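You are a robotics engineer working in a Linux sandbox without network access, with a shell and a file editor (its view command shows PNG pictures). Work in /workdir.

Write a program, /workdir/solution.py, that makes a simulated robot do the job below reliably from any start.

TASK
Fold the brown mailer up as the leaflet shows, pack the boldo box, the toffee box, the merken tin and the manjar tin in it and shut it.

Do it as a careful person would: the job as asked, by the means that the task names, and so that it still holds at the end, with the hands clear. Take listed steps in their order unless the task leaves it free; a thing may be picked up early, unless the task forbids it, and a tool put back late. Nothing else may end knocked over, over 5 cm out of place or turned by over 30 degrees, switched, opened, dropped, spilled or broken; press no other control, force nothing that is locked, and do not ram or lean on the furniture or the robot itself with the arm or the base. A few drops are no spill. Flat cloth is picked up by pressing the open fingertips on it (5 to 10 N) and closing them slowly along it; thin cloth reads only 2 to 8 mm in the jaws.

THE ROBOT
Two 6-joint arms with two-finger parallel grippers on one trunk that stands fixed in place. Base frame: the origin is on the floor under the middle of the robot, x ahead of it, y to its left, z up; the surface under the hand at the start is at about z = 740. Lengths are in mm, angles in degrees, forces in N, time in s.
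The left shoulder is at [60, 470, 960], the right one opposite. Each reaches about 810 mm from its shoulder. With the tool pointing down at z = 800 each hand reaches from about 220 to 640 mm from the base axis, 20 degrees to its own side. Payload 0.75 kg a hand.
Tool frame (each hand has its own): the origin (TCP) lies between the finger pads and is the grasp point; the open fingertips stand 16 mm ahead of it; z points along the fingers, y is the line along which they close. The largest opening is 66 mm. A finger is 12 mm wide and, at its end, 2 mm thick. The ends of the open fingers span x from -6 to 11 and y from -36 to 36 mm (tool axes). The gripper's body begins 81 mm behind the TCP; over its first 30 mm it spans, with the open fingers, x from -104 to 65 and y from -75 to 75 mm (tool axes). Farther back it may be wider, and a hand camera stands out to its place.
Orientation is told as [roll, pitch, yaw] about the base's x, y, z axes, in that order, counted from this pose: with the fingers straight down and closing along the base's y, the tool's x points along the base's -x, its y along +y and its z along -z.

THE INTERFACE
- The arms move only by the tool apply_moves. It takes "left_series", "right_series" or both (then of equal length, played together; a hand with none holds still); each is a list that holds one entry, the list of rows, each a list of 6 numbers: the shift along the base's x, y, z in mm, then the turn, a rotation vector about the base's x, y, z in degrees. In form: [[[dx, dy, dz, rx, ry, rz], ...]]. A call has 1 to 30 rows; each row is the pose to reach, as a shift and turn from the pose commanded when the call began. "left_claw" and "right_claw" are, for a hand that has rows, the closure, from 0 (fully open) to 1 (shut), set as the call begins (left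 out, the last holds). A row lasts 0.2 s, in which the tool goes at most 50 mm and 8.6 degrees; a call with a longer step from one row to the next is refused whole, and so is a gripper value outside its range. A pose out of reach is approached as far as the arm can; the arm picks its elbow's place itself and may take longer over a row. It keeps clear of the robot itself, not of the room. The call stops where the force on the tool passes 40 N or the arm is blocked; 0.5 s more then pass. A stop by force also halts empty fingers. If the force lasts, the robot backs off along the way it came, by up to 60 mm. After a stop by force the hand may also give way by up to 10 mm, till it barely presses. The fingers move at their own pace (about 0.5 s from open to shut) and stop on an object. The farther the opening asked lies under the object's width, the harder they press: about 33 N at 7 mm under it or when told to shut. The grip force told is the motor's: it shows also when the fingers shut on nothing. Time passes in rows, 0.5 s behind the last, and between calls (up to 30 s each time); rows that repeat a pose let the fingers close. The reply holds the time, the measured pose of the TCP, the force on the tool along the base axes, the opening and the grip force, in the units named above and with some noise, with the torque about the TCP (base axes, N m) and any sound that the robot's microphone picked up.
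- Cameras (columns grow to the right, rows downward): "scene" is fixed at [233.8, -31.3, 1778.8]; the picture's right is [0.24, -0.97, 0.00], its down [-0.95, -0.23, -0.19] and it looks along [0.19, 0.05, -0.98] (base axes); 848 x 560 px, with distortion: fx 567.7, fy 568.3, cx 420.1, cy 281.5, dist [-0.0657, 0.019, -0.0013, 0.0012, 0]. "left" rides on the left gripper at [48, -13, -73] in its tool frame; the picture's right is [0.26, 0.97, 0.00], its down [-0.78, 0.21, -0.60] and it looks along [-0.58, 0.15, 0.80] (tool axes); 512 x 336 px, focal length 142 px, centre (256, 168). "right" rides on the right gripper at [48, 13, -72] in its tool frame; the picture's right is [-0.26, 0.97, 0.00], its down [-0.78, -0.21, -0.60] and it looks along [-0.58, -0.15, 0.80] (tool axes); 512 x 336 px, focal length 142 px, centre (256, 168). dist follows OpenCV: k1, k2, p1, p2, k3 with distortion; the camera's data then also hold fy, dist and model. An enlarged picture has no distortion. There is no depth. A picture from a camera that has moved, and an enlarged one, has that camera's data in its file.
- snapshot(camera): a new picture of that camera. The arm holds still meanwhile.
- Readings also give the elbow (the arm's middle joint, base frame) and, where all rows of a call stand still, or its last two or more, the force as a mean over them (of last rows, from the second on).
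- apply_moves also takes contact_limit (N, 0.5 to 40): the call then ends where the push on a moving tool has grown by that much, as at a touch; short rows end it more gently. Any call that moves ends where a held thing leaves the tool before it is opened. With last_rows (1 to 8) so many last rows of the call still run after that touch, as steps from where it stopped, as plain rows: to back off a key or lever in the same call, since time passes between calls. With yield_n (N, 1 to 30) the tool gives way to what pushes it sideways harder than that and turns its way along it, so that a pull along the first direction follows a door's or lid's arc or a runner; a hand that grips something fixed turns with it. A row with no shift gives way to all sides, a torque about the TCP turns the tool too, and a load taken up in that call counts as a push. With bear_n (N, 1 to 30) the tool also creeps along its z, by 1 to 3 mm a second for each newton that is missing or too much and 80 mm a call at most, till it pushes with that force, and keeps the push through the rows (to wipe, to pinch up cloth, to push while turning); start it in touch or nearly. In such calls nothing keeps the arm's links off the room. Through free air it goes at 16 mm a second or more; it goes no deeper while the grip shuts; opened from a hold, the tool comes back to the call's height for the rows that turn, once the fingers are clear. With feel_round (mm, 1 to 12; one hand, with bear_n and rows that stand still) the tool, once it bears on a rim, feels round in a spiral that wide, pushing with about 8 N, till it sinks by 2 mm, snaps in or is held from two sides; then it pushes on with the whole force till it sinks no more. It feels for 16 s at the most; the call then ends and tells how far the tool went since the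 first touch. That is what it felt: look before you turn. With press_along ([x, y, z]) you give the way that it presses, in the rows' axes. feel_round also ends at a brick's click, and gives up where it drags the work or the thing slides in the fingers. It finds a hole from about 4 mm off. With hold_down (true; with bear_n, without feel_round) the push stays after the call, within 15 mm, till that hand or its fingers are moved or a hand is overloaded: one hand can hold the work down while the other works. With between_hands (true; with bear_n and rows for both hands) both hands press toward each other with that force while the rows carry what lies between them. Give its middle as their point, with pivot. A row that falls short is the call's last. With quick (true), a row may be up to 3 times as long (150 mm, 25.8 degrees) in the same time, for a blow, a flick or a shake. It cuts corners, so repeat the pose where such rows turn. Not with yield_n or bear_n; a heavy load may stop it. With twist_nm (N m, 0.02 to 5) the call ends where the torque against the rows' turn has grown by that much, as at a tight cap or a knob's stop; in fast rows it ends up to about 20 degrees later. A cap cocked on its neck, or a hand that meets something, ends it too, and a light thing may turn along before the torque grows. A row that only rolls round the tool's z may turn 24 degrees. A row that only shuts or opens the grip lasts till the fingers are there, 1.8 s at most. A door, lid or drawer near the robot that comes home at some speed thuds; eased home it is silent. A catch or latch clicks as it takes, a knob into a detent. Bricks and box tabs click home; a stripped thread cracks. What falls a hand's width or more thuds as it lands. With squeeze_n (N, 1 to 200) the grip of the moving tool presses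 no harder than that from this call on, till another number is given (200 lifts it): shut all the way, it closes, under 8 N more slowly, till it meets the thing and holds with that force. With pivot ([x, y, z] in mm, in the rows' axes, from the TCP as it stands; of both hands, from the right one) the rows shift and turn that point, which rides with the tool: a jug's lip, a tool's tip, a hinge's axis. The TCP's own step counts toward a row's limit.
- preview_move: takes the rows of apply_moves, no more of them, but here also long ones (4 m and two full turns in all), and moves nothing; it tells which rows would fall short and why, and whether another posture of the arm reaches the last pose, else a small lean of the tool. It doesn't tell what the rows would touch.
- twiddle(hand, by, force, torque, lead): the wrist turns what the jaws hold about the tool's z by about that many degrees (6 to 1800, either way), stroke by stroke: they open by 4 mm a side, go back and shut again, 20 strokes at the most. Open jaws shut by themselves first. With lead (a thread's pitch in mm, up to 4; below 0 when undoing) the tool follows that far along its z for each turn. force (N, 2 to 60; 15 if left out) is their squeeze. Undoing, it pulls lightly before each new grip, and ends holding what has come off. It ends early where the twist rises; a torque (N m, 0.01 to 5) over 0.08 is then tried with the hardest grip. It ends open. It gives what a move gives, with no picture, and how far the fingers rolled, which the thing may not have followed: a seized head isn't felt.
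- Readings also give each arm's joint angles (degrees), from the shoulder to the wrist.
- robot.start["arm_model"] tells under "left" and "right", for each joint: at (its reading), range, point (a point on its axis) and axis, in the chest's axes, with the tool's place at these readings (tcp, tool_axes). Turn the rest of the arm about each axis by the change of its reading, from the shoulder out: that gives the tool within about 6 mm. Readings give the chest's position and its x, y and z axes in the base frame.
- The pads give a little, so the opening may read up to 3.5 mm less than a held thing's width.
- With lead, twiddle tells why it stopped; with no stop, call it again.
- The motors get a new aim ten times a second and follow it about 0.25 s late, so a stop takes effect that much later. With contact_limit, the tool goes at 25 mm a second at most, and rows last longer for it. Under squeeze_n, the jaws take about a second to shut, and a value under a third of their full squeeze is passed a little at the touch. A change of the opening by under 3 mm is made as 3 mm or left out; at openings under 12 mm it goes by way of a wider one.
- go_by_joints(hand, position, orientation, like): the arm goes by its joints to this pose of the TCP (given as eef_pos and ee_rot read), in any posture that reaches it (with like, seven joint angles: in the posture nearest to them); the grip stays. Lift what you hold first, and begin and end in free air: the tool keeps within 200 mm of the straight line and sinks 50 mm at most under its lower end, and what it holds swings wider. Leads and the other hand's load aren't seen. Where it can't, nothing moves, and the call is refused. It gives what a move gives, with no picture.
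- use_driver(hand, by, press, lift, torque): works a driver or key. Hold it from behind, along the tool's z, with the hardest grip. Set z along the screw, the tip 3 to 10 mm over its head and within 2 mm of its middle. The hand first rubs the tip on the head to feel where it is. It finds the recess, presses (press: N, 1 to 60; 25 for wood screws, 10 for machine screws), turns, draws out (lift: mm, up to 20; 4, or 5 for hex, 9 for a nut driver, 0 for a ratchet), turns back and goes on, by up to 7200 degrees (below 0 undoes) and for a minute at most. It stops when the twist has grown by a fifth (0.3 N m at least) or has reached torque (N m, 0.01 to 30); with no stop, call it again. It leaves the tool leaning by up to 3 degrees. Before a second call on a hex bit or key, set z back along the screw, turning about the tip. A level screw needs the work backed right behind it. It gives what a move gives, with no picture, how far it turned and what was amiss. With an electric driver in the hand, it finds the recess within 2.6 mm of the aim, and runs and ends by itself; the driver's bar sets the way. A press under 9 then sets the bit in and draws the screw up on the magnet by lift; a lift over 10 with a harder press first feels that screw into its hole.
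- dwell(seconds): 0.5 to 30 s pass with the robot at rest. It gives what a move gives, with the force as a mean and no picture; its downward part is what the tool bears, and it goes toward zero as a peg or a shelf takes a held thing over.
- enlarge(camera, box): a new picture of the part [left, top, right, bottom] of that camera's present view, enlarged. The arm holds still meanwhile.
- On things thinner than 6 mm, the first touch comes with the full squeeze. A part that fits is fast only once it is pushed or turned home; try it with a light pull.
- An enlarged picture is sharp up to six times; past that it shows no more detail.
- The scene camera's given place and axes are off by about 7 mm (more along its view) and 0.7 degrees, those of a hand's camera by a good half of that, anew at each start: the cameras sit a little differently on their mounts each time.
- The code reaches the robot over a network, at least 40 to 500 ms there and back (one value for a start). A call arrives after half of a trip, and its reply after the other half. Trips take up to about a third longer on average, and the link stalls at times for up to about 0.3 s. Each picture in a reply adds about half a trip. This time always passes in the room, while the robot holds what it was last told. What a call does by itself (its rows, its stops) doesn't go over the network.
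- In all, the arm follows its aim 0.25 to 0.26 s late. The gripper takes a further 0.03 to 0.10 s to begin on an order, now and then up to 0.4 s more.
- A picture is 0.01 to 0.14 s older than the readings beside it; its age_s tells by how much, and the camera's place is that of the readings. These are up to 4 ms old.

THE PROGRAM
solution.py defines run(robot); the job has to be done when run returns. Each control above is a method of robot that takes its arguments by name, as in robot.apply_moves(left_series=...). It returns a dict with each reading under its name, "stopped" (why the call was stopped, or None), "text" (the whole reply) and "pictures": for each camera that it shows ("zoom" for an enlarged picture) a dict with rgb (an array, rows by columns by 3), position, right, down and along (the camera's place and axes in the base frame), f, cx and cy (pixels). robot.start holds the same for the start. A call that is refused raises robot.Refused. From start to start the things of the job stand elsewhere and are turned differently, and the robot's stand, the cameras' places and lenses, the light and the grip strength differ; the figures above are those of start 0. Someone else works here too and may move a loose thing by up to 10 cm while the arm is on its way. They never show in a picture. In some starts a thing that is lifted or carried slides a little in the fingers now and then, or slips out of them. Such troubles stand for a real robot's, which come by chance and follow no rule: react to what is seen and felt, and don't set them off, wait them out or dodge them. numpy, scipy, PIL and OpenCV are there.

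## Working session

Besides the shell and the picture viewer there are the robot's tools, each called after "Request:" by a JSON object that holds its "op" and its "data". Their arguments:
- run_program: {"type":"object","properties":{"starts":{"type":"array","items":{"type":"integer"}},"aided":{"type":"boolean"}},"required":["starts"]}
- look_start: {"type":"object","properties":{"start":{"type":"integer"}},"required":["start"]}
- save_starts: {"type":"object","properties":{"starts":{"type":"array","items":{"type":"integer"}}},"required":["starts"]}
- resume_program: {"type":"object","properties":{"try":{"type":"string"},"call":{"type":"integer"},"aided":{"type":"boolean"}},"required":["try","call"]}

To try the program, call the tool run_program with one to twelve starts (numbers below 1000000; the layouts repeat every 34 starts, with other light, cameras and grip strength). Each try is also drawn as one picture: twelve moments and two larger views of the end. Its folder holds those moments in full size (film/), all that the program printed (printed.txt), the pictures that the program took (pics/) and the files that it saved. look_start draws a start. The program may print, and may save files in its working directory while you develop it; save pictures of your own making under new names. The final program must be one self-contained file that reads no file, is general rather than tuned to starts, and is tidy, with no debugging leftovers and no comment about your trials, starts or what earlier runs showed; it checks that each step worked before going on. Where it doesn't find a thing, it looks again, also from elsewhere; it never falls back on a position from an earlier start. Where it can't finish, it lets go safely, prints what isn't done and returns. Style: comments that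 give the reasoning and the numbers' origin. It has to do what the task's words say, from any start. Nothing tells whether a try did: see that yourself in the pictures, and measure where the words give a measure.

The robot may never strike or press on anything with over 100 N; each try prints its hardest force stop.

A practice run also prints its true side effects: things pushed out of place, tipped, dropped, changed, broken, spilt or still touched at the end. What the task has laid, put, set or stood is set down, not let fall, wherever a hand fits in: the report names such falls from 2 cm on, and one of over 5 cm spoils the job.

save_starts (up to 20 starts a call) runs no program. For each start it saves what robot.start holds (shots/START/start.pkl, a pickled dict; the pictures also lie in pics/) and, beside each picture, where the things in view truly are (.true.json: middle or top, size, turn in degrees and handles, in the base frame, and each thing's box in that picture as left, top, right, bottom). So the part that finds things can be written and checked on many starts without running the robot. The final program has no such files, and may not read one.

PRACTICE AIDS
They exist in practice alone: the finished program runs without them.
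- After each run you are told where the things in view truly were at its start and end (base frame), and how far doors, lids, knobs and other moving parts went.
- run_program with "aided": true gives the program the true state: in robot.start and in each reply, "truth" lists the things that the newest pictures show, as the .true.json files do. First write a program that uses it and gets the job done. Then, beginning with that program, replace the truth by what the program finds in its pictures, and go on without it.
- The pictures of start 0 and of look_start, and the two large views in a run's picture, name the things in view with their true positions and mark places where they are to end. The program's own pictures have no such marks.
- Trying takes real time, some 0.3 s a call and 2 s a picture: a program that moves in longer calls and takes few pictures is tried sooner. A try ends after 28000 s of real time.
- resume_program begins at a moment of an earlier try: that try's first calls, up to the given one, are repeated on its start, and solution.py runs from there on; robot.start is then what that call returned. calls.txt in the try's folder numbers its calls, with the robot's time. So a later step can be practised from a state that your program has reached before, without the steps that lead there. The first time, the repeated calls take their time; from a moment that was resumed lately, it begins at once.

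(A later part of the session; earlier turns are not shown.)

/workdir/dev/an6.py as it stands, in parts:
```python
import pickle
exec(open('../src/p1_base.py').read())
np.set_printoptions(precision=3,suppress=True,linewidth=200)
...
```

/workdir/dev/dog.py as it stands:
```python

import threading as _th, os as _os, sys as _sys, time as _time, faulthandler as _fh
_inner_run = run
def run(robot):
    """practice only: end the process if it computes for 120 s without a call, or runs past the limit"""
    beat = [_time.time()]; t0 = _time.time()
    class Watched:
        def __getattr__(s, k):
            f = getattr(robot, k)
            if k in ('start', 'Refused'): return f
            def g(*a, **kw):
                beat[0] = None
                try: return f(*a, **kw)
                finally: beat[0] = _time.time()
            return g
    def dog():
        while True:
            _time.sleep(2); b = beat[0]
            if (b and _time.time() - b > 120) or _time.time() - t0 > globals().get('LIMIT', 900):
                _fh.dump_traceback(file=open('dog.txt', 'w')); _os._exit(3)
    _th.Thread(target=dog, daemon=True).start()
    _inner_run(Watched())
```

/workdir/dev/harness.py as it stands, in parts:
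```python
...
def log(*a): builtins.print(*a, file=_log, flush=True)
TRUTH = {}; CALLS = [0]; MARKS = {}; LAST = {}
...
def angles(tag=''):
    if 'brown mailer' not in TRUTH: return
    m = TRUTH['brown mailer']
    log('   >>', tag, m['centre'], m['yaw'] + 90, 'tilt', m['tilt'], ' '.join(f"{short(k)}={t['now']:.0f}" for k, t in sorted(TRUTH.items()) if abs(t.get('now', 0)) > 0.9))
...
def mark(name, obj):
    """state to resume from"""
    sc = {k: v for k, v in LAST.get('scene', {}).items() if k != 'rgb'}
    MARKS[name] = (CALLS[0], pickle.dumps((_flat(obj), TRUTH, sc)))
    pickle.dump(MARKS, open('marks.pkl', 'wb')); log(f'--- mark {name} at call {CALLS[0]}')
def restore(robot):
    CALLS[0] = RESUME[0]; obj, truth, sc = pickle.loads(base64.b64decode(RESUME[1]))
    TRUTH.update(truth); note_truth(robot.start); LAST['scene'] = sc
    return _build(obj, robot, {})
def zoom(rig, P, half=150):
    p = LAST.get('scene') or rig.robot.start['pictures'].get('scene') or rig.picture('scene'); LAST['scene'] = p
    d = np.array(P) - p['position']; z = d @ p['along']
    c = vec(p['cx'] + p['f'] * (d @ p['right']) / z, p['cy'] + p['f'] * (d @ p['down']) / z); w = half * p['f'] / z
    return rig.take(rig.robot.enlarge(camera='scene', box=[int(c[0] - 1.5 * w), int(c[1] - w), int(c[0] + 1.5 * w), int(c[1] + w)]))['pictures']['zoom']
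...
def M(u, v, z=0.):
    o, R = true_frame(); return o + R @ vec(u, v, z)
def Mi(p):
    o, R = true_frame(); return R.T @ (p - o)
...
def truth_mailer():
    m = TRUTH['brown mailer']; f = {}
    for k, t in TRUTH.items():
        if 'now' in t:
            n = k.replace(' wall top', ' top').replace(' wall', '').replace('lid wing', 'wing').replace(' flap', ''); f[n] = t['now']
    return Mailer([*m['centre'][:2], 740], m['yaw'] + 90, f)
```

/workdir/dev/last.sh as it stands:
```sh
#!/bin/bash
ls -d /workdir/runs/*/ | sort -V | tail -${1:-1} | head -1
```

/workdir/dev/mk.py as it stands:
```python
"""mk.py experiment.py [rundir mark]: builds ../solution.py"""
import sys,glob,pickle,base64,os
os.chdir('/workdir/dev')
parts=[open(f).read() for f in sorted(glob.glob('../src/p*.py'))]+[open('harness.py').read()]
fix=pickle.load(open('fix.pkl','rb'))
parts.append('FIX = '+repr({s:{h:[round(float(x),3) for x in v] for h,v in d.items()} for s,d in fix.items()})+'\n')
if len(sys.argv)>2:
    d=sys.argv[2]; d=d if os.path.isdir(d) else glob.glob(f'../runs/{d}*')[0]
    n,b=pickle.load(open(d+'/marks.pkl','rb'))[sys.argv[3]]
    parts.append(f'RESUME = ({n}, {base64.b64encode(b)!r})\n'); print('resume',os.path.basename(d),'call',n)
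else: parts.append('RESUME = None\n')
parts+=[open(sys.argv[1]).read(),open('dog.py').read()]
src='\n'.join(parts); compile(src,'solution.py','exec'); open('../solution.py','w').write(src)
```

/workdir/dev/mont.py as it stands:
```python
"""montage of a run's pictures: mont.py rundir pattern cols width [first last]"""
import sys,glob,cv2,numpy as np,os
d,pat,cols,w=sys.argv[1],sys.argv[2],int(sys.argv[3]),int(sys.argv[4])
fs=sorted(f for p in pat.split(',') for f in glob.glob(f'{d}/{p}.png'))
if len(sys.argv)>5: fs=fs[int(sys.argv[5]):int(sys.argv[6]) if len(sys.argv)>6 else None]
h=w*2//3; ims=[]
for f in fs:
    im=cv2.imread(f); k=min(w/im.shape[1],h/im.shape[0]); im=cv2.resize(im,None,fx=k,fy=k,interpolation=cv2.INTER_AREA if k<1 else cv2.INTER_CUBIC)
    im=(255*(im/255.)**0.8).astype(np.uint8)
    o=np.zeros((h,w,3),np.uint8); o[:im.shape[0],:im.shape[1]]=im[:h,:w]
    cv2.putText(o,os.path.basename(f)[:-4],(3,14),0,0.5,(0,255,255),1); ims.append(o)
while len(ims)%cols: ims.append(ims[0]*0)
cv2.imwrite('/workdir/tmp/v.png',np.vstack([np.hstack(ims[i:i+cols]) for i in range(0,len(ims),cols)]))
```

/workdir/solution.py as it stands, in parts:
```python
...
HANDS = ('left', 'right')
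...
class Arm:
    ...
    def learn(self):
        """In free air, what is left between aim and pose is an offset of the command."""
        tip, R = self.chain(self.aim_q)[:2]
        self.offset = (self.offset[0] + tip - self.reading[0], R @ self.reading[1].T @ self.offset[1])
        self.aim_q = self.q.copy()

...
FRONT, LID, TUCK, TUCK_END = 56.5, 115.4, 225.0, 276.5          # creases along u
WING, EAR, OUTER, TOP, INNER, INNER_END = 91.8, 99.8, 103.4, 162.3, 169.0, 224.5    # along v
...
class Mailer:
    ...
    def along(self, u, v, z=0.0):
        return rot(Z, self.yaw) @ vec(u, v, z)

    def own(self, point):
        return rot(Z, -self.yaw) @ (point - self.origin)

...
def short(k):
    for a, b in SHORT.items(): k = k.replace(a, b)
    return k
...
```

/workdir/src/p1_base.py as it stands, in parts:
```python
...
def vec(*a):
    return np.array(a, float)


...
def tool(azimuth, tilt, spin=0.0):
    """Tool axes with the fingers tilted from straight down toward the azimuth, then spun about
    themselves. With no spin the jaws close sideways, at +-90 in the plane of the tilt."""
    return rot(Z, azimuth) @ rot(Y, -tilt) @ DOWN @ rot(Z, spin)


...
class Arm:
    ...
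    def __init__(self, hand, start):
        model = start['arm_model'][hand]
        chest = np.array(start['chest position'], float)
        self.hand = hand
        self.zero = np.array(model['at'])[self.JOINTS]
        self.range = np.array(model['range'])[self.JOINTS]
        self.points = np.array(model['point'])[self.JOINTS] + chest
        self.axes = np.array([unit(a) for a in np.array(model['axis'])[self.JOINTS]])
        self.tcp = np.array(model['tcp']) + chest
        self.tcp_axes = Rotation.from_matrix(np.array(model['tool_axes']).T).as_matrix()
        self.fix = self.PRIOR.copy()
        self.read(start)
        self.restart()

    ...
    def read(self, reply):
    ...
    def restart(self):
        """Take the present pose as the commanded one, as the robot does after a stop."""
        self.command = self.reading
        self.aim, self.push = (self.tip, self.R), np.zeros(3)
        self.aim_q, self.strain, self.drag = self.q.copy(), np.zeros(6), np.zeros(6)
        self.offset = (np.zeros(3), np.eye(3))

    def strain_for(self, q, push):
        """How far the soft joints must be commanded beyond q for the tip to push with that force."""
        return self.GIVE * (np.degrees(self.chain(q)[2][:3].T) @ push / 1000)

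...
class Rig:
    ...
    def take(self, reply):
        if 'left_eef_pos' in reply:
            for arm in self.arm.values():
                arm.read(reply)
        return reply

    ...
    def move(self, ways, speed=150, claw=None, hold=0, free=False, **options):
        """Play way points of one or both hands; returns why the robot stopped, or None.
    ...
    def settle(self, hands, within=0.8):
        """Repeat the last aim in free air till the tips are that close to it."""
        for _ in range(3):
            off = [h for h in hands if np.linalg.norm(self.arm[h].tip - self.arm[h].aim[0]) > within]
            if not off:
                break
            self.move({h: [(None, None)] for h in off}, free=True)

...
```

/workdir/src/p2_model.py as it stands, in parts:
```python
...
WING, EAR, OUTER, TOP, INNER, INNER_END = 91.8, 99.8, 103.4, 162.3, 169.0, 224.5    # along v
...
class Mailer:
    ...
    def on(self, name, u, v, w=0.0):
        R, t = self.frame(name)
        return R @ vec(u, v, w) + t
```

```bash
cd /workdir/dev; cat > e3.py <<'EOF'
LIMIT = 500
@guarded
def run(robot):
    rig = restore(robot); L, R = rig.arm['left'], rig.arm['right']
    O = M(0, 0)
    def at(v, z, fv=0, fz=0, tilt=5):
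        Rt = tool(-90, tilt, -90); low = Rt[:, 1] * 33 * -np.sign(Rt[2, 1])
        return (O + vec(0, v, z) - low, Rt, vec(0, fv, fz))
    def edge(): return Mi(truth_mailer().on('left inner', 0, INNER_END))
    def go(tag, *w, speed=40, **k):
        rig.move({'left': list(w)}, speed, **k); Rt = L.R; low = Rt[:, 1] * 33 * -np.sign(Rt[2, 1])
        t = truth_mailer().folds
        log(tag, Mi(L.tip + low)[1:], 'err', (L.tip - L.aim[0])[1:], 'F', L.force[1:], 'edge', edge()[1:], [t['left ' + k] for k in ('outer', 'top', 'inner')], TRUTH['brown mailer']['centre'][:2])
    go('pre', at(227, 12), speed=100, free=True); rig.settle(['left'])
    go('touch', at(227, 0.5), at(227, 0.5, 0, -2))
    go('push', at(224.5, 0.2, 0, -1), at(224.5, 0.2, -7, -1))
    def arc(th, r, f, tilt=5):
        c, s = np.cos(np.radians(th)), np.sin(np.radians(th)); return at(103.4 + r * c, 0.2 + r * s, -f * c, -f * s, tilt)
    go('2', arc(2, 121, 7)); go('4', arc(4, 121, 7)); go('4', arc(4, 121, 7), hold=10); go('6', arc(6, 121, 7)); go('8', arc(8, 121, 7)); 
    go('5', arc(5, 121, 7)); go('3', arc(3, 121, 7)); go('3 f3', arc(3, 121, 3)); go('3 f0', arc(3, 121, 0)); go('off', arc(3, 126, 0)); go('wait', arc(3, 126, 0), hold=20)
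    mark('gap', rig)
    go('touch', at(227, 5), at(227, 0.5), at(227, 0.5, 0, -2))
    go('push', at(224.5, 0.2, 0, -1), at(224.5, 0.2, -9, -1))
    go('fast', arc(10, 120.5, 9), arc(20, 119, 9, 0), arc(30, 117, 9, -5), speed=120)
    go('off', arc(30, 135, 0)); go('wait', arc(30, 135, 0), hold=20)
EOF
python3 mk.py e3.py 011 hold
```

```text
resume 011_start20 call 7
```

Request:
{"op": "resume_program", "data": {"try": "011_start20", "call": 7, "aided": true}}

```text
start 20: the program ran to its end; ended at 43 s after 19 calls; force stops 0; side effects: parcel is still touched; picture: runs/014_start20/film.png
truly, at the start (base frame, mm): brown mailer middle [313.0, 2.0, 741.0], turned -90.0 degrees; boldo box middle [413.0, 261.0, 755.0], turned -174.0 degrees; brown mailer inside top [317.0, 2.0, 743.0], turned -90.0 degrees; toffee box middle [558.0, 157.0, 751.0], turned 59.0 degrees; merken tin middle [308.0, -301.0, 755.0], turned -153.0 degrees; manjar tin middle [527.0, -396.0, 755.0], turned -165.0 degrees; brown mailer left outer wall middle [312.0, 135.0, 741.0], turned to -0.0 degrees (shut 90.0, open 0.0); brown mailer left back ear middle [397.0, 128.0, 741.0], turned to 0.0 degrees (shut 90.0, open 0.0); brown mailer left wall top middle [312.0, 168.0, 741.0], turned to 0.0 degrees (shut 90.0, open 0.0); brown mailer left inner wall middle [311.0, 200.0, 741.0], turned to 0.0 degrees (shut 90.0, open 0.0); brown mailer left front ear middle [227.0, 127.0, 741.0], turned to -0.0 degrees (shut 90.0, open 0.0); brown mailer back wall middle [399.0, 3.0, 741.0], turned to -0.0 degrees (shut 90.0, open 0.0); brown mailer front wall middle [227.0, 2.0, 741.0], turned to 0.0 degrees (shut 90.0, open 0.0); brown mailer left lid wing middle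 [483.0, 117.0, 741.0], turned to 0.0 degrees (shut 90.0, open 0.0); brown mailer right inner wall middle [314.0, -196.0, 741.0], turned to 0.0 degrees (shut 90.0, open 0.0); brown mailer right wall top middle [314.0, -164.0, 741.0], turned to 0.0 degrees (shut 90.0, open 0.0)
truly, at the end (base frame, mm): brown mailer middle [313.0, 2.0, 741.0], turned -90.0 degrees; boldo box middle [413.0, 261.0, 755.0], turned -174.0 degrees; brown mailer inside top [317.0, 2.0, 743.0], turned -90.0 degrees; toffee box middle [558.0, 157.0, 751.0], turned 59.0 degrees; merken tin middle [308.0, -301.0, 755.0], turned -153.0 degrees; manjar tin middle [527.0, -396.0, 755.0], turned -165.0 degrees; brown mailer right outer wall middle [313.0, -131.0, 741.0], turned to 0.0 degrees (shut 90.0, open 0.0); brown mailer left inner wall middle [313.0, 200.0, 742.0], turned to 0.7 degrees (shut 90.0, open 0.0); brown mailer left wall top middle [313.0, 168.0, 742.0], turned to 0.5 degrees (shut 90.0, open 0.0); brown mailer left outer wall middle [313.0, 135.0, 741.0], turned to -0.0 degrees (shut 90.0, open 0.0); brown mailer right wall top middle [313.0, -164.0, 741.0], turned to -0.0 degrees (shut 90.0, open 0.0); brown mailer right back ear middle [398.0, -123.0, 741.0], turned to 0.0 degrees (shut 90.0, open 0.0); brown mailer right front ear middle [228.0, -123.0, 742.0], turned to 0.0 degrees (shut 90.0, open 0.0); brown mailer back wall middle [399.0, 2.0, 741.0], turned to 0.0 degrees (shut 90.0, open 0.0); brown mailer front wall middle [227.0, 2.0, 742.0], turned to 0.0 degrees (shut 90.0, open 0.0); brown mailer left back ear middle [398.0, 127.0, 742.0], turned to -0.0 degrees (shut 90.0, open 0.0)
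truly, parts that move: brown mailer left outer wall turns from 90 (shut) to 0 (open) degrees: -0 at the start, -0 to 4.3 on the way, -0 at the end; brown mailer left back ear turns from 90 (shut) to 0 (open) degrees: 0 at the start, 0 to 0 on the way, -0 at the end; brown mailer left wall top turns from 90 (shut) to 0 (open) degrees: 0 at the start, 0 to 3.7 on the way, 0.5 at the end; brown mailer left inner wall turns from 90 (shut) to 0 (open) degrees: 0 at the start, 0 to 3.4 on the way, 0.7 at the end; brown mailer left front ear turns from 90 (shut) to 0 (open) degrees: -0 at the start, -0 to -0 on the way, -0 at the end; brown mailer back wall turns from 90 (shut) to 0 (open) degrees: -0 at the start, -0 to -0 on the way, 0 at the end; brown mailer front wall turns from 90 (shut) to 0 (open) degrees: 0 at the start, 0 to 0 on the way, 0 at the end; brown mailer left lid wing turns from 90 (shut) to 0 (open) degrees: 0 at the start, 0 to 0 on the way, 0 at the end
```

```bash
cd /workdir; d=$(dev/last.sh); echo $d; cat $d/log.txt
```

```text
/workdir/runs/014_start20/
pre [226.8  11.3] err [-0.2 -0.5] F [6.6 2.4] edge [224.5   1.4] [0.0, 0.0, 0.0] [313.0, 2.0]
touch [227.5   0.2] err [ 0.5 -0.5] F [-0.9  3.7] edge [224.5   1.4] [0.0, 0.0, 0.0] [313.0, 2.0]
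push [224.6   1.7] err [0.  1.4] F [ 2.2 -6.5] edge [224.5   2. ] [0.3, 0.0, 0.0] [313.0, 2.0]
2 [224.5   4.5] err [ 0.2 -0.1] F [ 3.9 -9.3] edge [224.5   4.8] [1.4, 0.3, 0.1] [313.0, 2.0]
4 [224.2   9.1] err [0.  0.3] F [ 3.4 -8.7] edge [224.2   9.3] [2.4, 1.5, 1.2] [313.0, 2.0]
4 [224.   10.1] err [-0.2  1.2] F [ 4.  -9.2] edge [224.1  10.2] [2.5, 1.8, 1.6] [313.0, 2.0]
6 [223.7  13.1] err [-0.1  0.1] F [ 2.4 -8.7] edge [223.8  13.2] [3.2, 2.6, 2.3] [313.0, 2.0]
8 [223.3  17.4] err [0.1 0.2] F [ 4.1 -9.1] edge [223.2  17.6] [4.3, 3.7, 3.3] [313.0, 2.0]
5 [223.9  11.6] err [-0.   0.8] F [2.2 4.9] edge [223.9  11.6] [1.5, 3.5, 3.4] [313.0, 2.0]
3 [224.5   7.2] err [0.2 0.6] F [0.9 4.8] edge [224.3   7.2] [0.6, 2.2, 2.2] [313.0, 2.0]
3 f3 [224.6   6.5] err [ 0.4 -0.2] F [-0.9  3. ] edge [224.4   5.3] [0.6, 1.3, 1.3] [313.0, 2.0]
3 f0 [225.5   5.9] err [ 1.2 -0.8] F [0.  2.5] edge [224.4   5.3] [0.6, 1.3, 1.3] [313.0, 2.0]
off [229.7   7. ] err [ 0.4 -0. ] F [-6.7 -7.7] edge [224.4   5.3] [0.6, 1.3, 1.3] [313.0, 2.0]
wait [229.9   7.7] err [0.7 0.7] F [-5.2 -6.2] edge [224.4   5.3] [0.6, 1.3, 1.3] [313.0, 2.0]
--- mark gap at call 21
touch [227.9   0.2] err [ 0.9 -0.5] F [0.6 2.9] edge [224.4   5.3] [0.6, 1.3, 1.3] [313.0, 2.0]
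push [223.9   2.1] err [-0.6  1.7] F [ 6.2 -8.9] edge [224.4   5.8] [0.8, 1.3, 1.3] [313.0, 2.0]
fast [200.7  59.2] err [-4.   0.5] F [-5.4 -7.5] edge [224.5   2.6] [-0.0, 0.5, 0.7] [313.0, 2.0]
off [221.3  68.4] err [0.9 0.6] F [6.9 2.8] edge [224.5   2.6] [-0.0, 0.5, 0.7] [313.0, 2.0]
wait [219.5  68.3] err [-0.8  0.5] F [5.1 2.4] edge [224.5   2.6] [-0.0, 0.5, 0.7] [313.0, 2.0]
```

```bash
cd /workdir/dev; cat > e3.py <<'EOF'
LIMIT = 500
@guarded
def run(robot):
    rig = restore(robot); L, R = rig.arm['left'], rig.arm['right']
    O = M(0, 0)
    def at(v, z, fv=0, fz=0, tilt=45):
        Rt = tool(-90, tilt, -90); low = Rt[:, 1] * 33 * -np.sign(Rt[2, 1])
        return (O + vec(0, v, z) - low, Rt, vec(0, fv, fz))
    def edge(): return Mi(truth_mailer().on('left inner', 0, INNER_END))
    def go(tag, *w, speed=40, **k):
        rig.move({'left': list(w)}, speed, **k); Rt = L.R; low = Rt[:, 1] * 33 * -np.sign(Rt[2, 1])
        t = truth_mailer().folds
        log(tag, Mi(L.tip + low)[1:], 'err', (L.tip - L.aim[0])[1:], 'F', L.force[1:], 'edge', edge()[1:], [t['left ' + k] for k in ('outer', 'top', 'inner')], TRUTH['brown mailer']['centre'][:2])
    go('pre', at(232, 12), speed=100, free=True); rig.settle(['left'])
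    go('low', at(230, 2.3)); go('in', at(222, 2.3)); go('in', at(217, 2.5)); go('in', at(212, 3)); go('in', at(205, 4))
    def arc(th, r, tilt=45):
        c, s = np.cos(np.radians(th)), np.sin(np.radians(th)); return at(103.4 + r * c + 1.4 * s, 1.4 + r * s - 1.4 * c, 0, 0, tilt)
    go('10', arc(10, 95)); go('20', arc(20, 80)); go('30', arc(30, 60, 55)); zoom(rig, M(0, 120), 130)
    go('45', arc(45, 50, 60)); go('back 25', arc(25, 55, 60)); go('back 10', arc(10, 55, 60))
    go('60', arc(45, 50, 60), arc(60, 50, 60)); go('75', arc(75, 50, 60)); go('90', arc(90, 50, 60)); zoom(rig, M(0, 120), 130)
    go('back 75', arc(75, 50, 60)); go('back 60', arc(60, 50, 60)); go('back 45', arc(45, 50, 60)); go('wait', arc(45, 50, 60), hold=25)
    mark('up', rig)
EOF
python3 mk.py e3.py 014 gap
```

```text
resume 014_start20 call 21
```

Request:
{"op": "resume_program", "data": {"try": "014_start20", "call": 21, "aided": true}}

```text
start 20: the program ran to its end; ended at 63 s after 24 calls; force stops 0; side effects: parcel is still touched; parcel left side is still touched; picture: runs/015_start20/film.png
truly, at the start (base frame, mm): brown mailer middle [313.0, 2.0, 741.0], turned -90.0 degrees; boldo box middle [413.0, 261.0, 755.0], turned -174.0 degrees; brown mailer inside top [317.0, 2.0, 743.0], turned -90.0 degrees; toffee box middle [558.0, 157.0, 751.0], turned 59.0 degrees; merken tin middle [308.0, -301.0, 755.0], turned -153.0 degrees; manjar tin middle [527.0, -396.0, 755.0], turned -165.0 degrees; brown mailer left outer wall middle [312.0, 135.0, 741.0], turned to -0.0 degrees (shut 90.0, open 0.0); brown mailer left back ear middle [397.0, 128.0, 741.0], turned to 0.0 degrees (shut 90.0, open 0.0); brown mailer left wall top middle [312.0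, 168.0, 741.0], turned to 0.0 degrees (shut 90.0, open 0.0); brown mailer left inner wall middle [311.0, 200.0, 741.0], turned to 0.0 degrees (shut 90.0, open 0.0); brown mailer left front ear middle [227.0, 127.0, 741.0], turned to -0.0 degrees (shut 90.0, open 0.0); brown mailer back wall middle [399.0, 3.0, 741.0], turned to -0.0 degrees (shut 90.0, open 0.0); brown mailer front wall middle [227.0, 2.0, 741.0], turned to 0.0 degrees (shut 90.0, open 0.0); brown mailer left lid wing middle [483.0, 117.0, 741.0], turned to 0.0 degrees (shut 90.0, open 0.0); brown mailer right inner wall middle [314.0, -196.0, 741.0], turned to 0.0 degrees (shut 90.0, open 0.0); brown mailer right wall top middle [314.0, -164.0, 741.0], turned to 0.0 degrees (shut 90.0, open 0.0)
truly, at the end (base frame, mm): brown mailer middle [314.0, 1.0, 741.0], turned -91.0 degrees; boldo box middle [413.0, 261.0, 755.0], turned -174.0 degrees; brown mailer inside top [318.0, 1.0, 743.0], turned -91.0 degrees; toffee box middle [558.0, 157.0, 751.0], turned 59.0 degrees; merken tin middle [308.0, -301.0, 755.0], turned -153.0 degrees; manjar tin middle [527.0, -396.0, 755.0], turned -165.0 degrees; brown mailer left wall top middle [316.0, 151.0, 782.0], turned to 1.2 degrees (shut 90.0, open 0.0); brown mailer left inner wall middle [316.0, 175.0, 805.0], turned to 1.2 degrees (shut 90.0, open 0.0); brown mailer left outer wall middle [316.0, 127.0, 761.0], turned to 40.8 degrees (shut 90.0, open 0.0); brown mailer right outer wall middle [313.0, -132.0, 742.0], turned to 0.0 degrees (shut 90.0, open 0.0); brown mailer right wall top middle [312.0, -165.0, 742.0], turned to -0.0 degrees (shut 90.0, open 0.0); brown mailer left front ear middle [231.0, 127.0, 742.0], turned to 0.0 degrees (shut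 90.0, open 0.0); brown mailer right back ear middle [397.0, -125.0, 742.0], turned to 0.0 degrees (shut 90.0, open 0.0); brown mailer right front ear middle [228.0, -123.0, 742.0], turned to 0.0 degrees (shut 90.0, open 0.0); brown mailer back wall middle [400.0, 0.0, 742.0], turned to 0.0 degrees (shut 90.0, open 0.0); brown mailer front wall middle [229.0, 2.0, 742.0], turned to 0.0 degrees (shut 90.0, open 0.0)
truly, parts that move: brown mailer left outer wall turns from 90 (shut) to 0 (open) degrees: -0 at the start, -0 to 84.5 on the way, 40.8 at the end; brown mailer left back ear turns from 90 (shut) to 0 (open) degrees: 0 at the start, 0 to 0 on the way, 0 at the end; brown mailer left wall top turns from 90 (shut) to 0 (open) degrees: 0 at the start, 0 to 9.1 on the way, 1.2 at the end; brown mailer left inner wall turns from 90 (shut) to 0 (open) degrees: 0 at the start, 0 to 8.2 on the way, 1.2 at the end; brown mailer left front ear turns from 90 (shut) to 0 (open) degrees: -0 at the start, -0 to -0 on the way, 0 at the end; brown mailer back wall turns from 90 (shut) to 0 (open) degrees: -0 at the start, -0 to -0 on the way, 0 at the end; brown mailer front wall turns from 90 (shut) to 0 (open) degrees: 0 at the start, 0 to 0 on the way, 0 at the end; brown mailer left lid wing turns from 90 (shut) to 0 (open) degrees: 0 at the start, 0 to 0 on the way, 0 at the end
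```

```bash
cd /workdir; d=$(dev/last.sh); echo $d; cat $d/log.txt;  python3 dev/mont.py $d 'pics/0*_zoom' 2 600
```

```text
/workdir/runs/015_start20/
pre [233.9  12.4] err [1.6 0.1] F [-0.5  4.6] edge [224.4   5.3] [0.6, 1.3, 1.3] [313.0, 2.0]
low [229.    3.4] err [-1.   1.1] F [2.5 5. ] edge [224.4   5.1] [0.5, 1.3, 1.3] [313.0, 2.0]
in [223.1   3.4] err [1.1 1.1] F [4.6 4.4] edge [224.4   5.5] [0.7, 1.3, 1.3] [313.0, 2.0]
in [219.5   2.6] err [2.5 0.1] F [4.  5.9] edge [224.3   8.5] [2.1, 1.3, 1.3] [313.0, 2.0]
in [213.1   3.4] err [1.1 0.4] F [3.6 4.9] edge [223.8  13.7] [3.9, 2.1, 1.9] [313.0, 2.0]
in [208.8   3. ] err [ 3.7 -1.1] F [4.7 5.1] edge [223.4  16.3] [4.4, 2.9, 2.6] [313.0, 2.0]
10 [197.9  16.7] err [0.7 0.1] F [ 2.4 -9. ] edge [219.1  35.2] [10.7, 6.1, 5.4] [313.0, 2.0]
20 [180.6  27.9] err [1.5 0.3] F [ 2.9 -8.4] edge [211.  54.] [17.6, 9.1, 8.2] [313.0, 2.0]
30 [161.4  28.7] err [ 4.1 -1.6] F [2.9 4.3] edge [207.9  61.9] [25.8, 5.2, 3.5] [314.0, 1.0]
45 [144.   35.4] err [ 3.1 -0.5] F [6.2 5.4] edge [195.   80.6] [40.0, 0.9, 0.9] [314.0, 1.0]
back 25 [154.5  23.5] err [-0.3  0.1] F [-1.5  3.7] edge [212.9  53. ] [24.4, 0.8, 0.9] [314.0, 1.0]
back 10 [157.3  10.3] err [-1.4  0.7] F [3.3 6.7] edge [218.5  39.1] [17.3, 0.8, 0.9] [314.0, 1.0]
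60 [132.6  43.2] err [ 1.9 -0.9] F [ 3.7 -9.7] edge [171.1 101.8] [54.8, 1.3, 1.2] [314.0, 1.0]
75 [120.9  49. ] err [ 2.1 -0.4] F [ 3.5 -7.8] edge [142.8 115.9] [69.8, 1.3, 1.2] [314.0, 1.0]
90 [108.1  51.4] err [ 2.2 -0.1] F [7.1 5.2] edge [112.4 122.1] [84.5, 1.3, 1.2] [314.0, 1.0]
back 75 [119.7  48.5] err [ 1.  -0.8] F [ -4.5 -10.4] edge [140.8 116.6] [70.8, 1.3, 1.2] [314.0, 1.0]
back 60 [130.7  43.5] err [ 0.1 -0.5] F [-2.   3.4] edge [167.3 104.2] [56.9, 1.3, 1.2] [314.0, 1.0]
back 45 [140.   34.7] err [-0.7 -1.1] F [-1.5  4.3] edge [191.3  84.7] [42.3, 1.2, 1.2] [314.0, 1.0]
wait [140.9  33.8] err [ 0.3 -2. ] F [-1.1  3.7] edge [193.3  82.5] [40.9, 1.2, 1.2] [314.0, 1.0]
--- mark up at call 45
```

```bash
cd /workdir/dev; cat > e3.py <<'EOF'
LIMIT = 500
@guarded
def run(robot):
    rig = restore(robot); L, R = rig.arm['left'], rig.arm['right']
    O = M(0, 0); W = [33]
    def at(v, z, fv=0, fz=0, tilt=45):
        Rt = tool(-90, tilt, -90); low = Rt[:, 1] * W[0] * -np.sign(Rt[2, 1])
        return (O + vec(0, v, z) - low, Rt, vec(0, fv, fz))
    def go(tag, *w, speed=60, **k):
        rig.move({'left': list(w)}, speed, **k); Rt = L.R; low = Rt[:, 1] * W[0] * -np.sign(Rt[2, 1])
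        t = truth_mailer().folds
        log(tag, Mi(L.tip + low)[1:], 'err', (L.tip - L.aim[0])[1:], 'F', L.force[1:], [t['left ' + k] for k in ('outer', 'top', 'inner')], TRUTH['brown mailer']['centre'][:2])
    def arc(th, r, tilt=45):
        c, s = np.cos(np.radians(th)), np.sin(np.radians(th)); return at(103.4 + r * c + 1.4 * s, 1.4 + r * s - 1.4 * c, 0, 0, tilt)
    def sweep(a, b, tilt): return [arc(t, 50, tilt(t)) for t in np.linspace(a, b, 2 + int(abs(b - a) / 10))[1:]]
    tl = lambda t: float(np.clip(60 - (t - 90) * .7, 15, 60))
    go('back 30', arc(30, 50, 60)); go('back 15', arc(15, 50, 60))
    go('120', *sweep(15, 120, tl)); go('back 80', *sweep(120, 80, tl)); go('back 50', *sweep(80, 50, tl)); go('back 25', *sweep(50, 25, tl))
    go('120 hold', *sweep(25, 120, tl), hold=50); go('back 25', *sweep(120, 25, tl))
    go('150', *sweep(25, 150, tl)); zoom(rig, M(0, 100), 130); go('back 100', *sweep(150, 100, tl)); go('back 70', *sweep(100, 70, tl)); go('back 40', *sweep(70, 40, tl))
    rig.take(robot.dwell(seconds=20)); angles('20s')
EOF
python3 mk.py e3.py 015 up
```

```text
resume 015_start20 call 45
```

Request:
{"op": "resume_program", "data": {"try": "015_start20", "call": 45, "aided": true}}

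```text
start 20: the program ran to its end; ended at 122 s after 16 calls; force stops 1, the hardest at 40 N; side effects: parcel is still touched; parcel left inner is still touched; picture: runs/016_start20/film.png
truly, at the start (base frame, mm): brown mailer middle [313.0, 2.0, 741.0], turned -90.0 degrees; boldo box middle [413.0, 261.0, 755.0], turned -174.0 degrees; brown mailer inside top [317.0, 2.0, 743.0], turned -90.0 degrees; toffee box middle [558.0, 157.0, 751.0], turned 59.0 degrees; merken tin middle [308.0, -301.0, 755.0], turned -153.0 degrees; manjar tin middle [527.0, -396.0, 755.0], turned -165.0 degrees; brown mailer left outer wall middle [312.0, 135.0, 741.0], turned to -0.0 degrees (shut 90.0, open 0.0); brown mailer left back ear middle [397.0, 128.0, 741.0], turned to 0.0 degrees (shut 90.0, open 0.0); brown mailer left wall top middle [312.0, 168.0, 741.0], turned to 0.0 degrees (shut 90.0, open 0.0); brown mailer left inner wall middle [311.0, 200.0, 741.0], turned to 0.0 degrees (shut 90.0, open 0.0); brown mailer left front ear middle [227.0, 127.0, 741.0], turned to -0.0 degrees (shut 90.0, open 0.0); brown mailer back wall middle [399.0, 3.0, 741.0], turned to -0.0 degrees (shut 90.0, open 0.0); brown mailer front wall middle [227.0, 2.0, 741.0], turned to 0.0 degrees (shut 90.0, open 0.0); brown mailer left lid wing middle [483.0, 117.0, 741.0], turned to 0.0 degrees (shut 90.0, open 0.0); brown mailer right inner wall middle [314.0, -196.0, 741.0], turned to 0.0 degrees (shut 90.0, open 0.0); brown mailer right wall top middle [314.0, -164.0, 741.0], turned to 0.0 degrees (shut 90.0, open 0.0)
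truly, at the end (base frame, mm): brown mailer middle [314.0, 1.0, 741.0], turned -91.0 degrees; boldo box middle [413.0, 261.0, 755.0], turned -174.0 degrees; brown mailer inside top [318.0, 1.0, 743.0], turned -91.0 degrees; toffee box middle [558.0, 157.0, 751.0], turned 59.0 degrees; manjar tin middle [527.0, -396.0, 755.0], turned -165.0 degrees; brown mailer left inner wall middle [316.0, 136.0, 831.0], turned to -0.9 degrees (shut 90.0, open 0.0); brown mailer left wall top middle [316.0, 124.0, 801.0], turned to -0.9 degrees (shut 90.0, open 0.0); brown mailer left outer wall middle [316.0, 114.0, 770.0], turned to 71.1 degrees (shut 90.0, open 0.0); brown mailer right outer wall middle [313.0, -132.0, 742.0], turned to 0.1 degrees (shut 90.0, open 0.0); brown mailer right wall top middle [313.0, -165.0, 742.0], turned to -0.0 degrees (shut 90.0, open 0.0); brown mailer right back ear middle [398.0, -125.0, 742.0], turned to 0.0 degrees (shut 90.0, open 0.0); brown mailer right front ear middle [229.0, -123.0, 742.0], turned to 0.0 degrees (shut 90.0, open 0.0); brown mailer back wall middle [401.0, 0.0, 742.0], turned to 0.0 degrees (shut 90.0, open 0.0); brown mailer front wall middle [229.0, 1.0, 742.0], turned to 0.0 degrees (shut 90.0, open 0.0); brown mailer left front ear middle [231.0, 126.0, 742.0], turned to 0.0 degrees (shut 90.0, open 0.0); brown mailer left back ear middle [400.0, 125.0, 742.0], turned to 0.0 degrees (shut 90.0, open 0.0)
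truly, parts that move: brown mailer left outer wall turns from 90 (shut) to 0 (open) degrees: -0 at the start, -0 to 135.3 on the way, 71.1 at the end; brown mailer left back ear turns from 90 (shut) to 0 (open) degrees: 0 at the start, 0 to 0 on the way, 0 at the end; brown mailer left wall top turns from 90 (shut) to 0 (open) degrees: 0 at the start, -1.2 to 9.1 on the way, -0.9 at the end; brown mailer left inner wall turns from 90 (shut) to 0 (open) degrees: 0 at the start, -1.2 to 8.2 on the way, -0.9 at the end; brown mailer left front ear turns from 90 (shut) to 0 (open) degrees: -0 at the start, -0 to -0 on the way, 0 at the end; brown mailer back wall turns from 90 (shut) to 0 (open) degrees: -0 at the start, -0 to -0 on the way, 0 at the end; brown mailer front wall turns from 90 (shut) to 0 (open) degrees: 0 at the start, 0 to 0 on the way, 0 at the end; brown mailer left lid wing turns from 90 (shut) to 0 (open) degrees: 0 at the start, 0 to 0 on the way, 0 at the end
```

```bash
cd /workdir; d=$(dev/last.sh); echo $d; cat $d/log.txt;  python3 dev/mont.py $d 'pics/0*_zoom' 2 600
```

```text
/workdir/runs/016_start20/
back 30 [148.1  24.7] err [ 0.7 -0.6] F [-0.9  4.8] [40.1, 1.2, 1.2] [314.0, 1.0]
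back 15 [152.2  12.6] err [ 0.3 -0.4] F [0.9 6.3] [40.1, 1.2, 1.2] [314.0, 1.0]
120 [81.1 46.5] err [1.6 1.2] F [6.8 4.9] [116.8, 0.7, 0.8] [314.0, 1.0]
back 80 [114.4  52.1] err [0.9 1.7] F [-4.9 -7.6] [77.8, 0.9, 0.8] [314.0, 1.0]
back 50 [136.1  39.2] err [-0.3  0.5] F [-2.6  3.7] [56.7, 0.9, 0.8] [314.0, 1.0]
back 25 [149.   22.2] err [-0.1  1.1] F [-1.4  3.4] [56.7, 0.9, 0.8] [314.0, 1.0]
120 hold [78.8 45.1] err [-0.8 -0.3] F [4.5 3.2] [119.6, -0.8, -0.6] [314.0, 1.0]
back 25 [150.1  22.6] err [0.9 1.4] F [-1.1  3.8] [61.8, -0.9, -0.9] [314.0, 1.0]
   ![56] stops so far: 1, the hardest at 40 N / stopped in row 19 (left hand): the force on the tool passed its limit at 40 N (the readings are from after the stop) (hand on the other arm); the commanded pose is now the measured one
150 [67.  38.7] err [0. 0.] F [-4.3  2.2] [135.2, -1.2, -1.2] [314.0, 1.0]
   ![58] stops so far: 1, the hardest at 40 N
back 100 [95.1 55.9] err [-1.8  5.2] F [-0.7  5.4] [99.5, -0.9, -1.0] [314.0, 0.0]
   ![59] stops so far: 1, the hardest at 40 N
back 70 [119.4  55.3] err [-2.9  7.6] F [-3.1  4.3] [75.0, -0.9, -1.0] [314.0, 0.0]
   ![60] stops so far: 1, the hardest at 40 N
back 40 [138.8  39.9] err [-3.3  7.7] F [-1.8  5.2] [72.8, -0.9, -0.9] [314.0, 1.0]
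   ![61] stops so far: 1, the hardest at 40 N
   >> 20s [314.0, 1.0, 741.0] -1.0 tilt 0 Lout=71
```

```bash
cd /workdir/src; python3 - <<'EOF'
s=open('p1_base.py').read()
s=s.replace("""        self.offset = (np.zeros(3), np.eye(3))

    def strain_for""","""
    def strain_for""")
s=s.replace("""        self.fix = self.PRIOR.copy()
""","""        self.fix = self.PRIOR.copy()
        self.offset = (-8 * Z, np.eye(3))       # the robot itself allows for about so much sag
""")
open('p1_base.py','w').write(s)
EOF
cd /workdir/dev; cat > e3.py <<'EOF'
LIMIT = 700
@guarded
def run(robot):
    rig = restore(robot); L, R = rig.arm['left'], rig.arm['right']
    O = M(0, 0); W = [33]
    def at(v, z, fv=0, fz=0, tilt=45):
        Rt = tool(-90, tilt, -90); low = Rt[:, 1] * W[0] * -np.sign(Rt[2, 1])
        return (O + vec(0, v, z) - low, Rt, vec(0, fv, fz))
    def go(tag, *w, speed=100, **k):
        rig.move({'left': list(w)}, speed, **k); Rt = L.R; low = Rt[:, 1] * W[0] * -np.sign(Rt[2, 1])
        t = truth_mailer().folds
        log(tag, LAST['r']['t'], Mi(L.tip + low)[1:], 'err', (L.tip - L.aim[0])[1:], 'F', L.force[1:], [t['left ' + k] for k in ('outer', 'top', 'inner')], TRUTH['brown mailer']['centre'][:2])
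    def arc(th, r, tilt=45):
        c, s = np.cos(np.radians(th)), np.sin(np.radians(th)); return at(103.4 + r * c + 1.4 * s, 1.4 + r * s - 1.4 * c, 0, 0, tilt)
    def sweep(a, b, tilt): return [arc(t, 50, tilt(t)) for t in np.linspace(a, b, 2 + int(abs(b - a) / 10))[1:]]
    tl = lambda t: float(np.clip(60 - (t - 90) * .7, 15, 60))
    rig.move({'right': [(M(0, -60, 20), None), (M(0, -90, 20), tool(90, 40)), (M(0, -90, 6), None), (None, None, -15 * Z)]}, 100)
    for i in range(3):
        go('100', *sweep(45, 100, tl)); go('back', *sweep(100, 35, tl))
    go('100', *sweep(45, 100, tl)); rig.take(robot.dwell(seconds=30)); go('back', *sweep(100, 35, tl))
    for i in range(2): rig.take(robot.dwell(seconds=20)); angles('20s')
    W[0] = 0; go('shut', arc(25, 50, 60), claw={'left': 1}, hold=3)
    go('150', *sweep(25, 150, tl)); go('back', *sweep(150, 60, tl))
    go('165', *sweep(60, 165, tl)); go('back', *sweep(165, 60, tl))
    go('178', *sweep(60, 178, tl)); zoom(rig, M(0, 60), 130); go('back', *sweep(178, 60, tl))
    for i in range(4): rig.take(robot.dwell(seconds=30)); angles('30s')
EOF
python3 mk.py e3.py 015 up
```

```text
resume 015_start20 call 45
```

Request:
{"op": "resume_program", "data": {"try": "015_start20", "call": 45, "aided": true}}

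```text
start 20: the program ran to its end; ended at 304 s after 24 calls; force stops 2, the hardest at 40 N; side effects: parcel is still touched; parcel left roll is still touched; parcel left inner is still touched; picture: runs/017_start20/film.png
truly, at the start (base frame, mm): brown mailer middle [313.0, 2.0, 741.0], turned -90.0 degrees; boldo box middle [413.0, 261.0, 755.0], turned -174.0 degrees; brown mailer inside top [317.0, 2.0, 743.0], turned -90.0 degrees; toffee box middle [558.0, 157.0, 751.0], turned 59.0 degrees; merken tin middle [308.0, -301.0, 755.0], turned -153.0 degrees; manjar tin middle [527.0, -396.0, 755.0], turned -165.0 degrees; brown mailer left outer wall middle [312.0, 135.0, 741.0], turned to -0.0 degrees (shut 90.0, open 0.0); brown mailer left back ear middle [397.0, 128.0, 741.0], turned to 0.0 degrees (shut 90.0, open 0.0); brown mailer left wall top middle [312.0, 168.0, 741.0], turned to 0.0 degrees (shut 90.0, open 0.0); brown mailer left inner wall middle [311.0, 200.0, 741.0], turned to 0.0 degrees (shut 90.0, open 0.0); brown mailer left front ear middle [227.0, 127.0, 741.0], turned to -0.0 degrees (shut 90.0, open 0.0); brown mailer back wall middle [399.0, 3.0, 741.0], turned to -0.0 degrees (shut 90.0, open 0.0); brown mailer front wall middle [227.0, 2.0, 741.0], turned to 0.0 degrees (shut 90.0, open 0.0); brown mailer left lid wing middle [483.0, 117.0, 741.0], turned to 0.0 degrees (shut 90.0, open 0.0); brown mailer right inner wall middle [314.0, -196.0, 741.0], turned to 0.0 degrees (shut 90.0, open 0.0); brown mailer right wall top middle [314.0, -164.0, 741.0], turned to 0.0 degrees (shut 90.0, open 0.0)
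truly, at the end (base frame, mm): brown mailer middle [313.0, -13.0, 741.0], turned -91.0 degrees; boldo box middle [413.0, 261.0, 755.0], turned -174.0 degrees; brown mailer inside top [317.0, -13.0, 743.0], turned -91.0 degrees; toffee box middle [558.0, 157.0, 751.0], turned 59.0 degrees; merken tin middle [308.0, -301.0, 755.0], turned -153.0 degrees; manjar tin middle [527.0, -396.0, 755.0], turned -165.0 degrees; brown mailer left wall top middle [316.0, 136.0, 784.0], turned to -15.5 degrees (shut 90.0, open 0.0); brown mailer left inner wall middle [317.0, 164.0, 800.0], turned to 0.8 degrees (shut 90.0, open 0.0); brown mailer left outer wall middle [316.0, 112.0, 762.0], turned to 44.3 degrees (shut 90.0, open 0.0); brown mailer right outer wall middle [310.0, -146.0, 742.0], turned to 0.0 degrees (shut 90.0, open 0.0); brown mailer right wall top middle [310.0, -179.0, 742.0], turned to -0.0 degrees (shut 90.0, open 0.0); brown mailer right back ear middle [395.0, -139.0, 742.0], turned to 0.3 degrees (shut 90.0, open 0.0); brown mailer right front ear middle [226.0, -136.0, 742.0], turned to 0.3 degrees (shut 90.0, open 0.0); brown mailer left back ear middle [401.0, 110.0, 742.0], turned to 0.2 degrees (shut 90.0, open 0.0); brown mailer left front ear middle [231.0, 114.0, 742.0], turned to 0.1 degrees (shut 90.0, open 0.0); brown mailer right inner wall middle [309.0, -211.0, 742.0], turned to -0.0 degrees (shut 90.0, open 0.0)
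truly, parts that move: brown mailer left outer wall turns from 90 (shut) to 0 (open) degrees: -0 at the start, -0 to 141.5 on the way, 44.3 at the end; brown mailer left back ear turns from 90 (shut) to 0 (open) degrees: 0 at the start, 0 to 0.2 on the way, 0.2 at the end; brown mailer left wall top turns from 90 (shut) to 0 (open) degrees: 0 at the start, -71.9 to 8.1 on the way, -15.5 at the end; brown mailer left inner wall turns from 90 (shut) to 0 (open) degrees: 0 at the start, -1.4 to 1.2 on the way, 0.8 at the end; brown mailer left front ear turns from 90 (shut) to 0 (open) degrees: -0 at the start, -0 to 0.1 on the way, 0.1 at the end; brown mailer back wall turns from 90 (shut) to 0 (open) degrees: -0 at the start, -0 to -0 on the way, 0 at the end; brown mailer front wall turns from 90 (shut) to 0 (open) degrees: 0 at the start, 0 to 0 on the way, 0 at the end; brown mailer left lid wing turns from 90 (shut) to 0 (open) degrees: 0 at the start, 0 to 0 on the way, 0 at the end
```

```bash
cd /workdir; d=$(dev/last.sh); echo $d; cat $d/log.txt;  python3 dev/mont.py $d 'pics/0*_zoom' 2 600
```

```text
/workdir/runs/017_start20/
100 67.5 [99.4 51.7] err [1.4 0.9] F [ 1.9 -7.8] [94.9, 1.0, 1.1] [313.0, -1.0]
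back 69.6 [146.3  29.6] err [-0.7  0.7] F [-1.5  4.8] [44.6, 1.0, 1.1] [313.0, -1.0]
100 71.5 [99.3 51.9] err [1.4 1.1] F [ 1.6 -8.2] [95.0, 1.0, 1.0] [313.0, -1.0]
back 73.7 [146.5  29.8] err [-0.5  0.9] F [-1.3  4.1] [47.0, 1.0, 1.0] [313.0, -1.0]
100 75.6 [100.3  51.3] err [2.3 0.5] F [ 1.8 -7.9] [94.2, 0.9, 1.0] [313.0, -1.0]
back 77.8 [146.7  28.7] err [-0.4 -0.2] F [-1.2  4.1] [48.4, 0.9, 1.0] [313.0, -1.0]
100 79.8 [99.6 51.1] err [1.6 0.3] F [ 1.9 -7.6] [95.0, 0.9, 1.0] [313.0, -1.0]
back 112.6 [146.2  29.8] err [-0.9  0.9] F [-1.9  4.7] [55.0, 0.8, 0.9] [313.0, -1.0]
   >> 20s [313.0, -1.0, 741.0] -1.0 tilt 0 Lout=55
   >> 20s [313.0, -1.0, 741.0] -1.0 tilt 0 Lout=55
shut 156.0 [155.4  22.8] err [3.1 1.5] F [5.2 8.7] [21.3, 8.1, -0.5] [314.0, -2.0]
150 160.6 [56.7 38.7] err [-8.  11.1] F [ 6.7 11.3] [141.0, -71.9, -0.9] [315.0, -3.0]
back 163.3 [135.2  51.3] err [1.6 7.3] F [ 6.4 14.4] [56.3, -28.1, -0.1] [315.0, -3.0]
   ![61] stops so far: 1, the hardest at 40 N / stopped in row 16 (left hand): the force on the tool passed its limit at 40 N (the readings are from after the stop); the commanded pose is now the measured one
165 167.6 [57.2 38.7] err [0. 0.] F [-1.2  4.2] [141.5, -66.4, -1.4] [316.0, -5.0]
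   ![62] stops so far: 1, the hardest at 40 N
back 171.6 [138.9  49.3] err [-1.8  5.3] F [ 4.8 10.7] [52.7, -24.9, 0.3] [316.0, -10.0]
   ![63] stops so far: 2, the hardest at 40 N / stopped in row 18 (left hand): the force on the tool passed its limit at 40 N (the readings are from after the stop); the commanded pose is now the measured one
178 176.3 [56.8 39.1] err [0. 0.] F [3.2 3.9] [141.3, -68.5, -1.4] [325.0, -19.0]
   ![65] stops so far: 2, the hardest at 40 N
back 181.2 [119.7  58.8] err [-6.  14.8] F [ 4.9 20.8] [73.5, -47.4, 0.3] [313.0, 5.0]
   ![66] stops so far: 2, the hardest at 40 N
   >> 30s [314.0, -9.0, 741.0] -2.0 tilt 0 Lout=49 Ltop=-20
   ![67] stops so far: 2, the hardest at 40 N
   >> 30s [314.0, -11.0, 741.0] -2.0 tilt 0 Lout=46 Ltop=-17
   ![68] stops so far: 2, the hardest at 40 N
   >> 30s [313.0, -12.0, 741.0] -1.0 tilt 0 Lout=45 Ltop=-16
   ![69] stops so far: 2, the hardest at 40 N
   >> 30s [313.0, -13.0, 741.0] -1.0 tilt 0 Lout=44 Ltop=-16
```

```bash
cd /workdir
cd dev; cat > x0.py <<'EOF'
def lean(m, az, tilt, s):
    """tool for the hand of side s; az: direction the fingers point to, in the mailer's axes; jaws close in the plane of the tilt"""
    return tool(m.yaw + az, tilt, -90 * s)
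def finger(point, R, width, outward):
    return point - R[:, 1] * np.sign(R[:, 1] @ outward) * width / 2
HAND = {1: 'left', -1: 'right'}
def mover(rig):
    def go(tag, ways, speed=100, **k):
        r = rig.move(ways, speed, **k); m = truth_mailer()
        log(f'[{CALLS[0]}]', tag, *[f"{h[0]} {m.own(rig.arm[h].tip)} e {rig.arm[h].tip - rig.arm[h].aim[0]} F {np.round(rig.arm[h].force).astype(int)} w{rig.arm[h].width:.0f}" for h in ways],
            '|', m.origin[:2], m.yaw, TRUTH['brown mailer']['tilt'], ' '.join(f'{short(k)}={v:.0f}' for k, v in m.folds.items() if abs(v) > 1.5))
        return r
    return go
EOF
cat > e4.py <<'EOF'
LIMIT = 700
@guarded
def run(robot):
    rig = restore(robot); go = mover(rig); m = truth_mailer()
    for h in HANDS: rig.arm[h].learn()
    s = -1; W, H = HAND[s], HAND[-s]; out = m.along(0, s)
    def pad(u, v, z, tilt, fv=0., fz=0., az=0):
        R = lean(m, -90 * s + az, tilt, s); return (finger(m.at(u, s * v, z), R, 66, out), R, m.along(0, s * fv, fz))
    go('above', {H: [(m.at(-15, 0, 30), lean(m, 90 * s, 45, -s))], W: [pad(82, 155, 40, 6)]}, 200, claw={H: 1}, free=True)
    go('hold', {H: [(m.at(-15, 0, 5), None), (None, None, -15 * Z)]}, 60)
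    go('pre', {W: [pad(82, 154, 10, 6)]}, free=True)
    go('touch', {W: [pad(82, 154, 0.3, 6), pad(82, 154, 0.3, 6, 0, -2)]}, 40)
    go('push', {W: [pad(82, 151, 0.2, 6, -1, -2), pad(82, 151, 0.2, 6, -6, -2)]}, 40)
    def arc(th, f=6):
        c, n = np.cos(np.radians(th)), np.sin(np.radians(th)); return pad(82, EAR + 51.2 * c + n, 1.4 + 51.2 * n - c, 6, -f * c, -f * n)
    for th in (10, 20, 30, 40): go(f'ear{th}', {W: [arc(th - 5), arc(th)]}, 40)
    go('off', {W: [arc(35), arc(30), arc(25, 3), arc(20, 0), pad(82, 165, 16, 6)]}, 40)
    mark('ear', rig)
    go('pre', {W: [pad(100, 165, 12, 45)]}, free=True)
    go('in', {W: [pad(100, 150, 3.5, 45), pad(100, 125, 3, 45)]}, 60)
    for v in (110, 104, 100, 95, 90): go(f'in{v}', {W: [pad(100, v, 2.5, 45)]}, 40)
    zoom(rig, m.at(80, -100), 130)
    def wall(th, r=44):
        c, n = np.cos(np.radians(th)), np.sin(np.radians(th)); return pad(FRONT + r * c + 1.4 * n, 92, 1.4 + r * n - 1.4 * c, 45)
    for th in (10, 20, 35, 50): go(f'wall{th}', {W: [wall(th)]}, 40)
    zoom(rig, m.at(80, -100), 130)
    go('out', {W: [wall(35), wall(22), pad(100, 170, 25, 45)]}, 60)
    mark('wall', rig)
EOF
cat x0.py e4.py > _e.py; python3 mk.py _e.py 011 park
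```

```text
resume 011_start20 call 2
```

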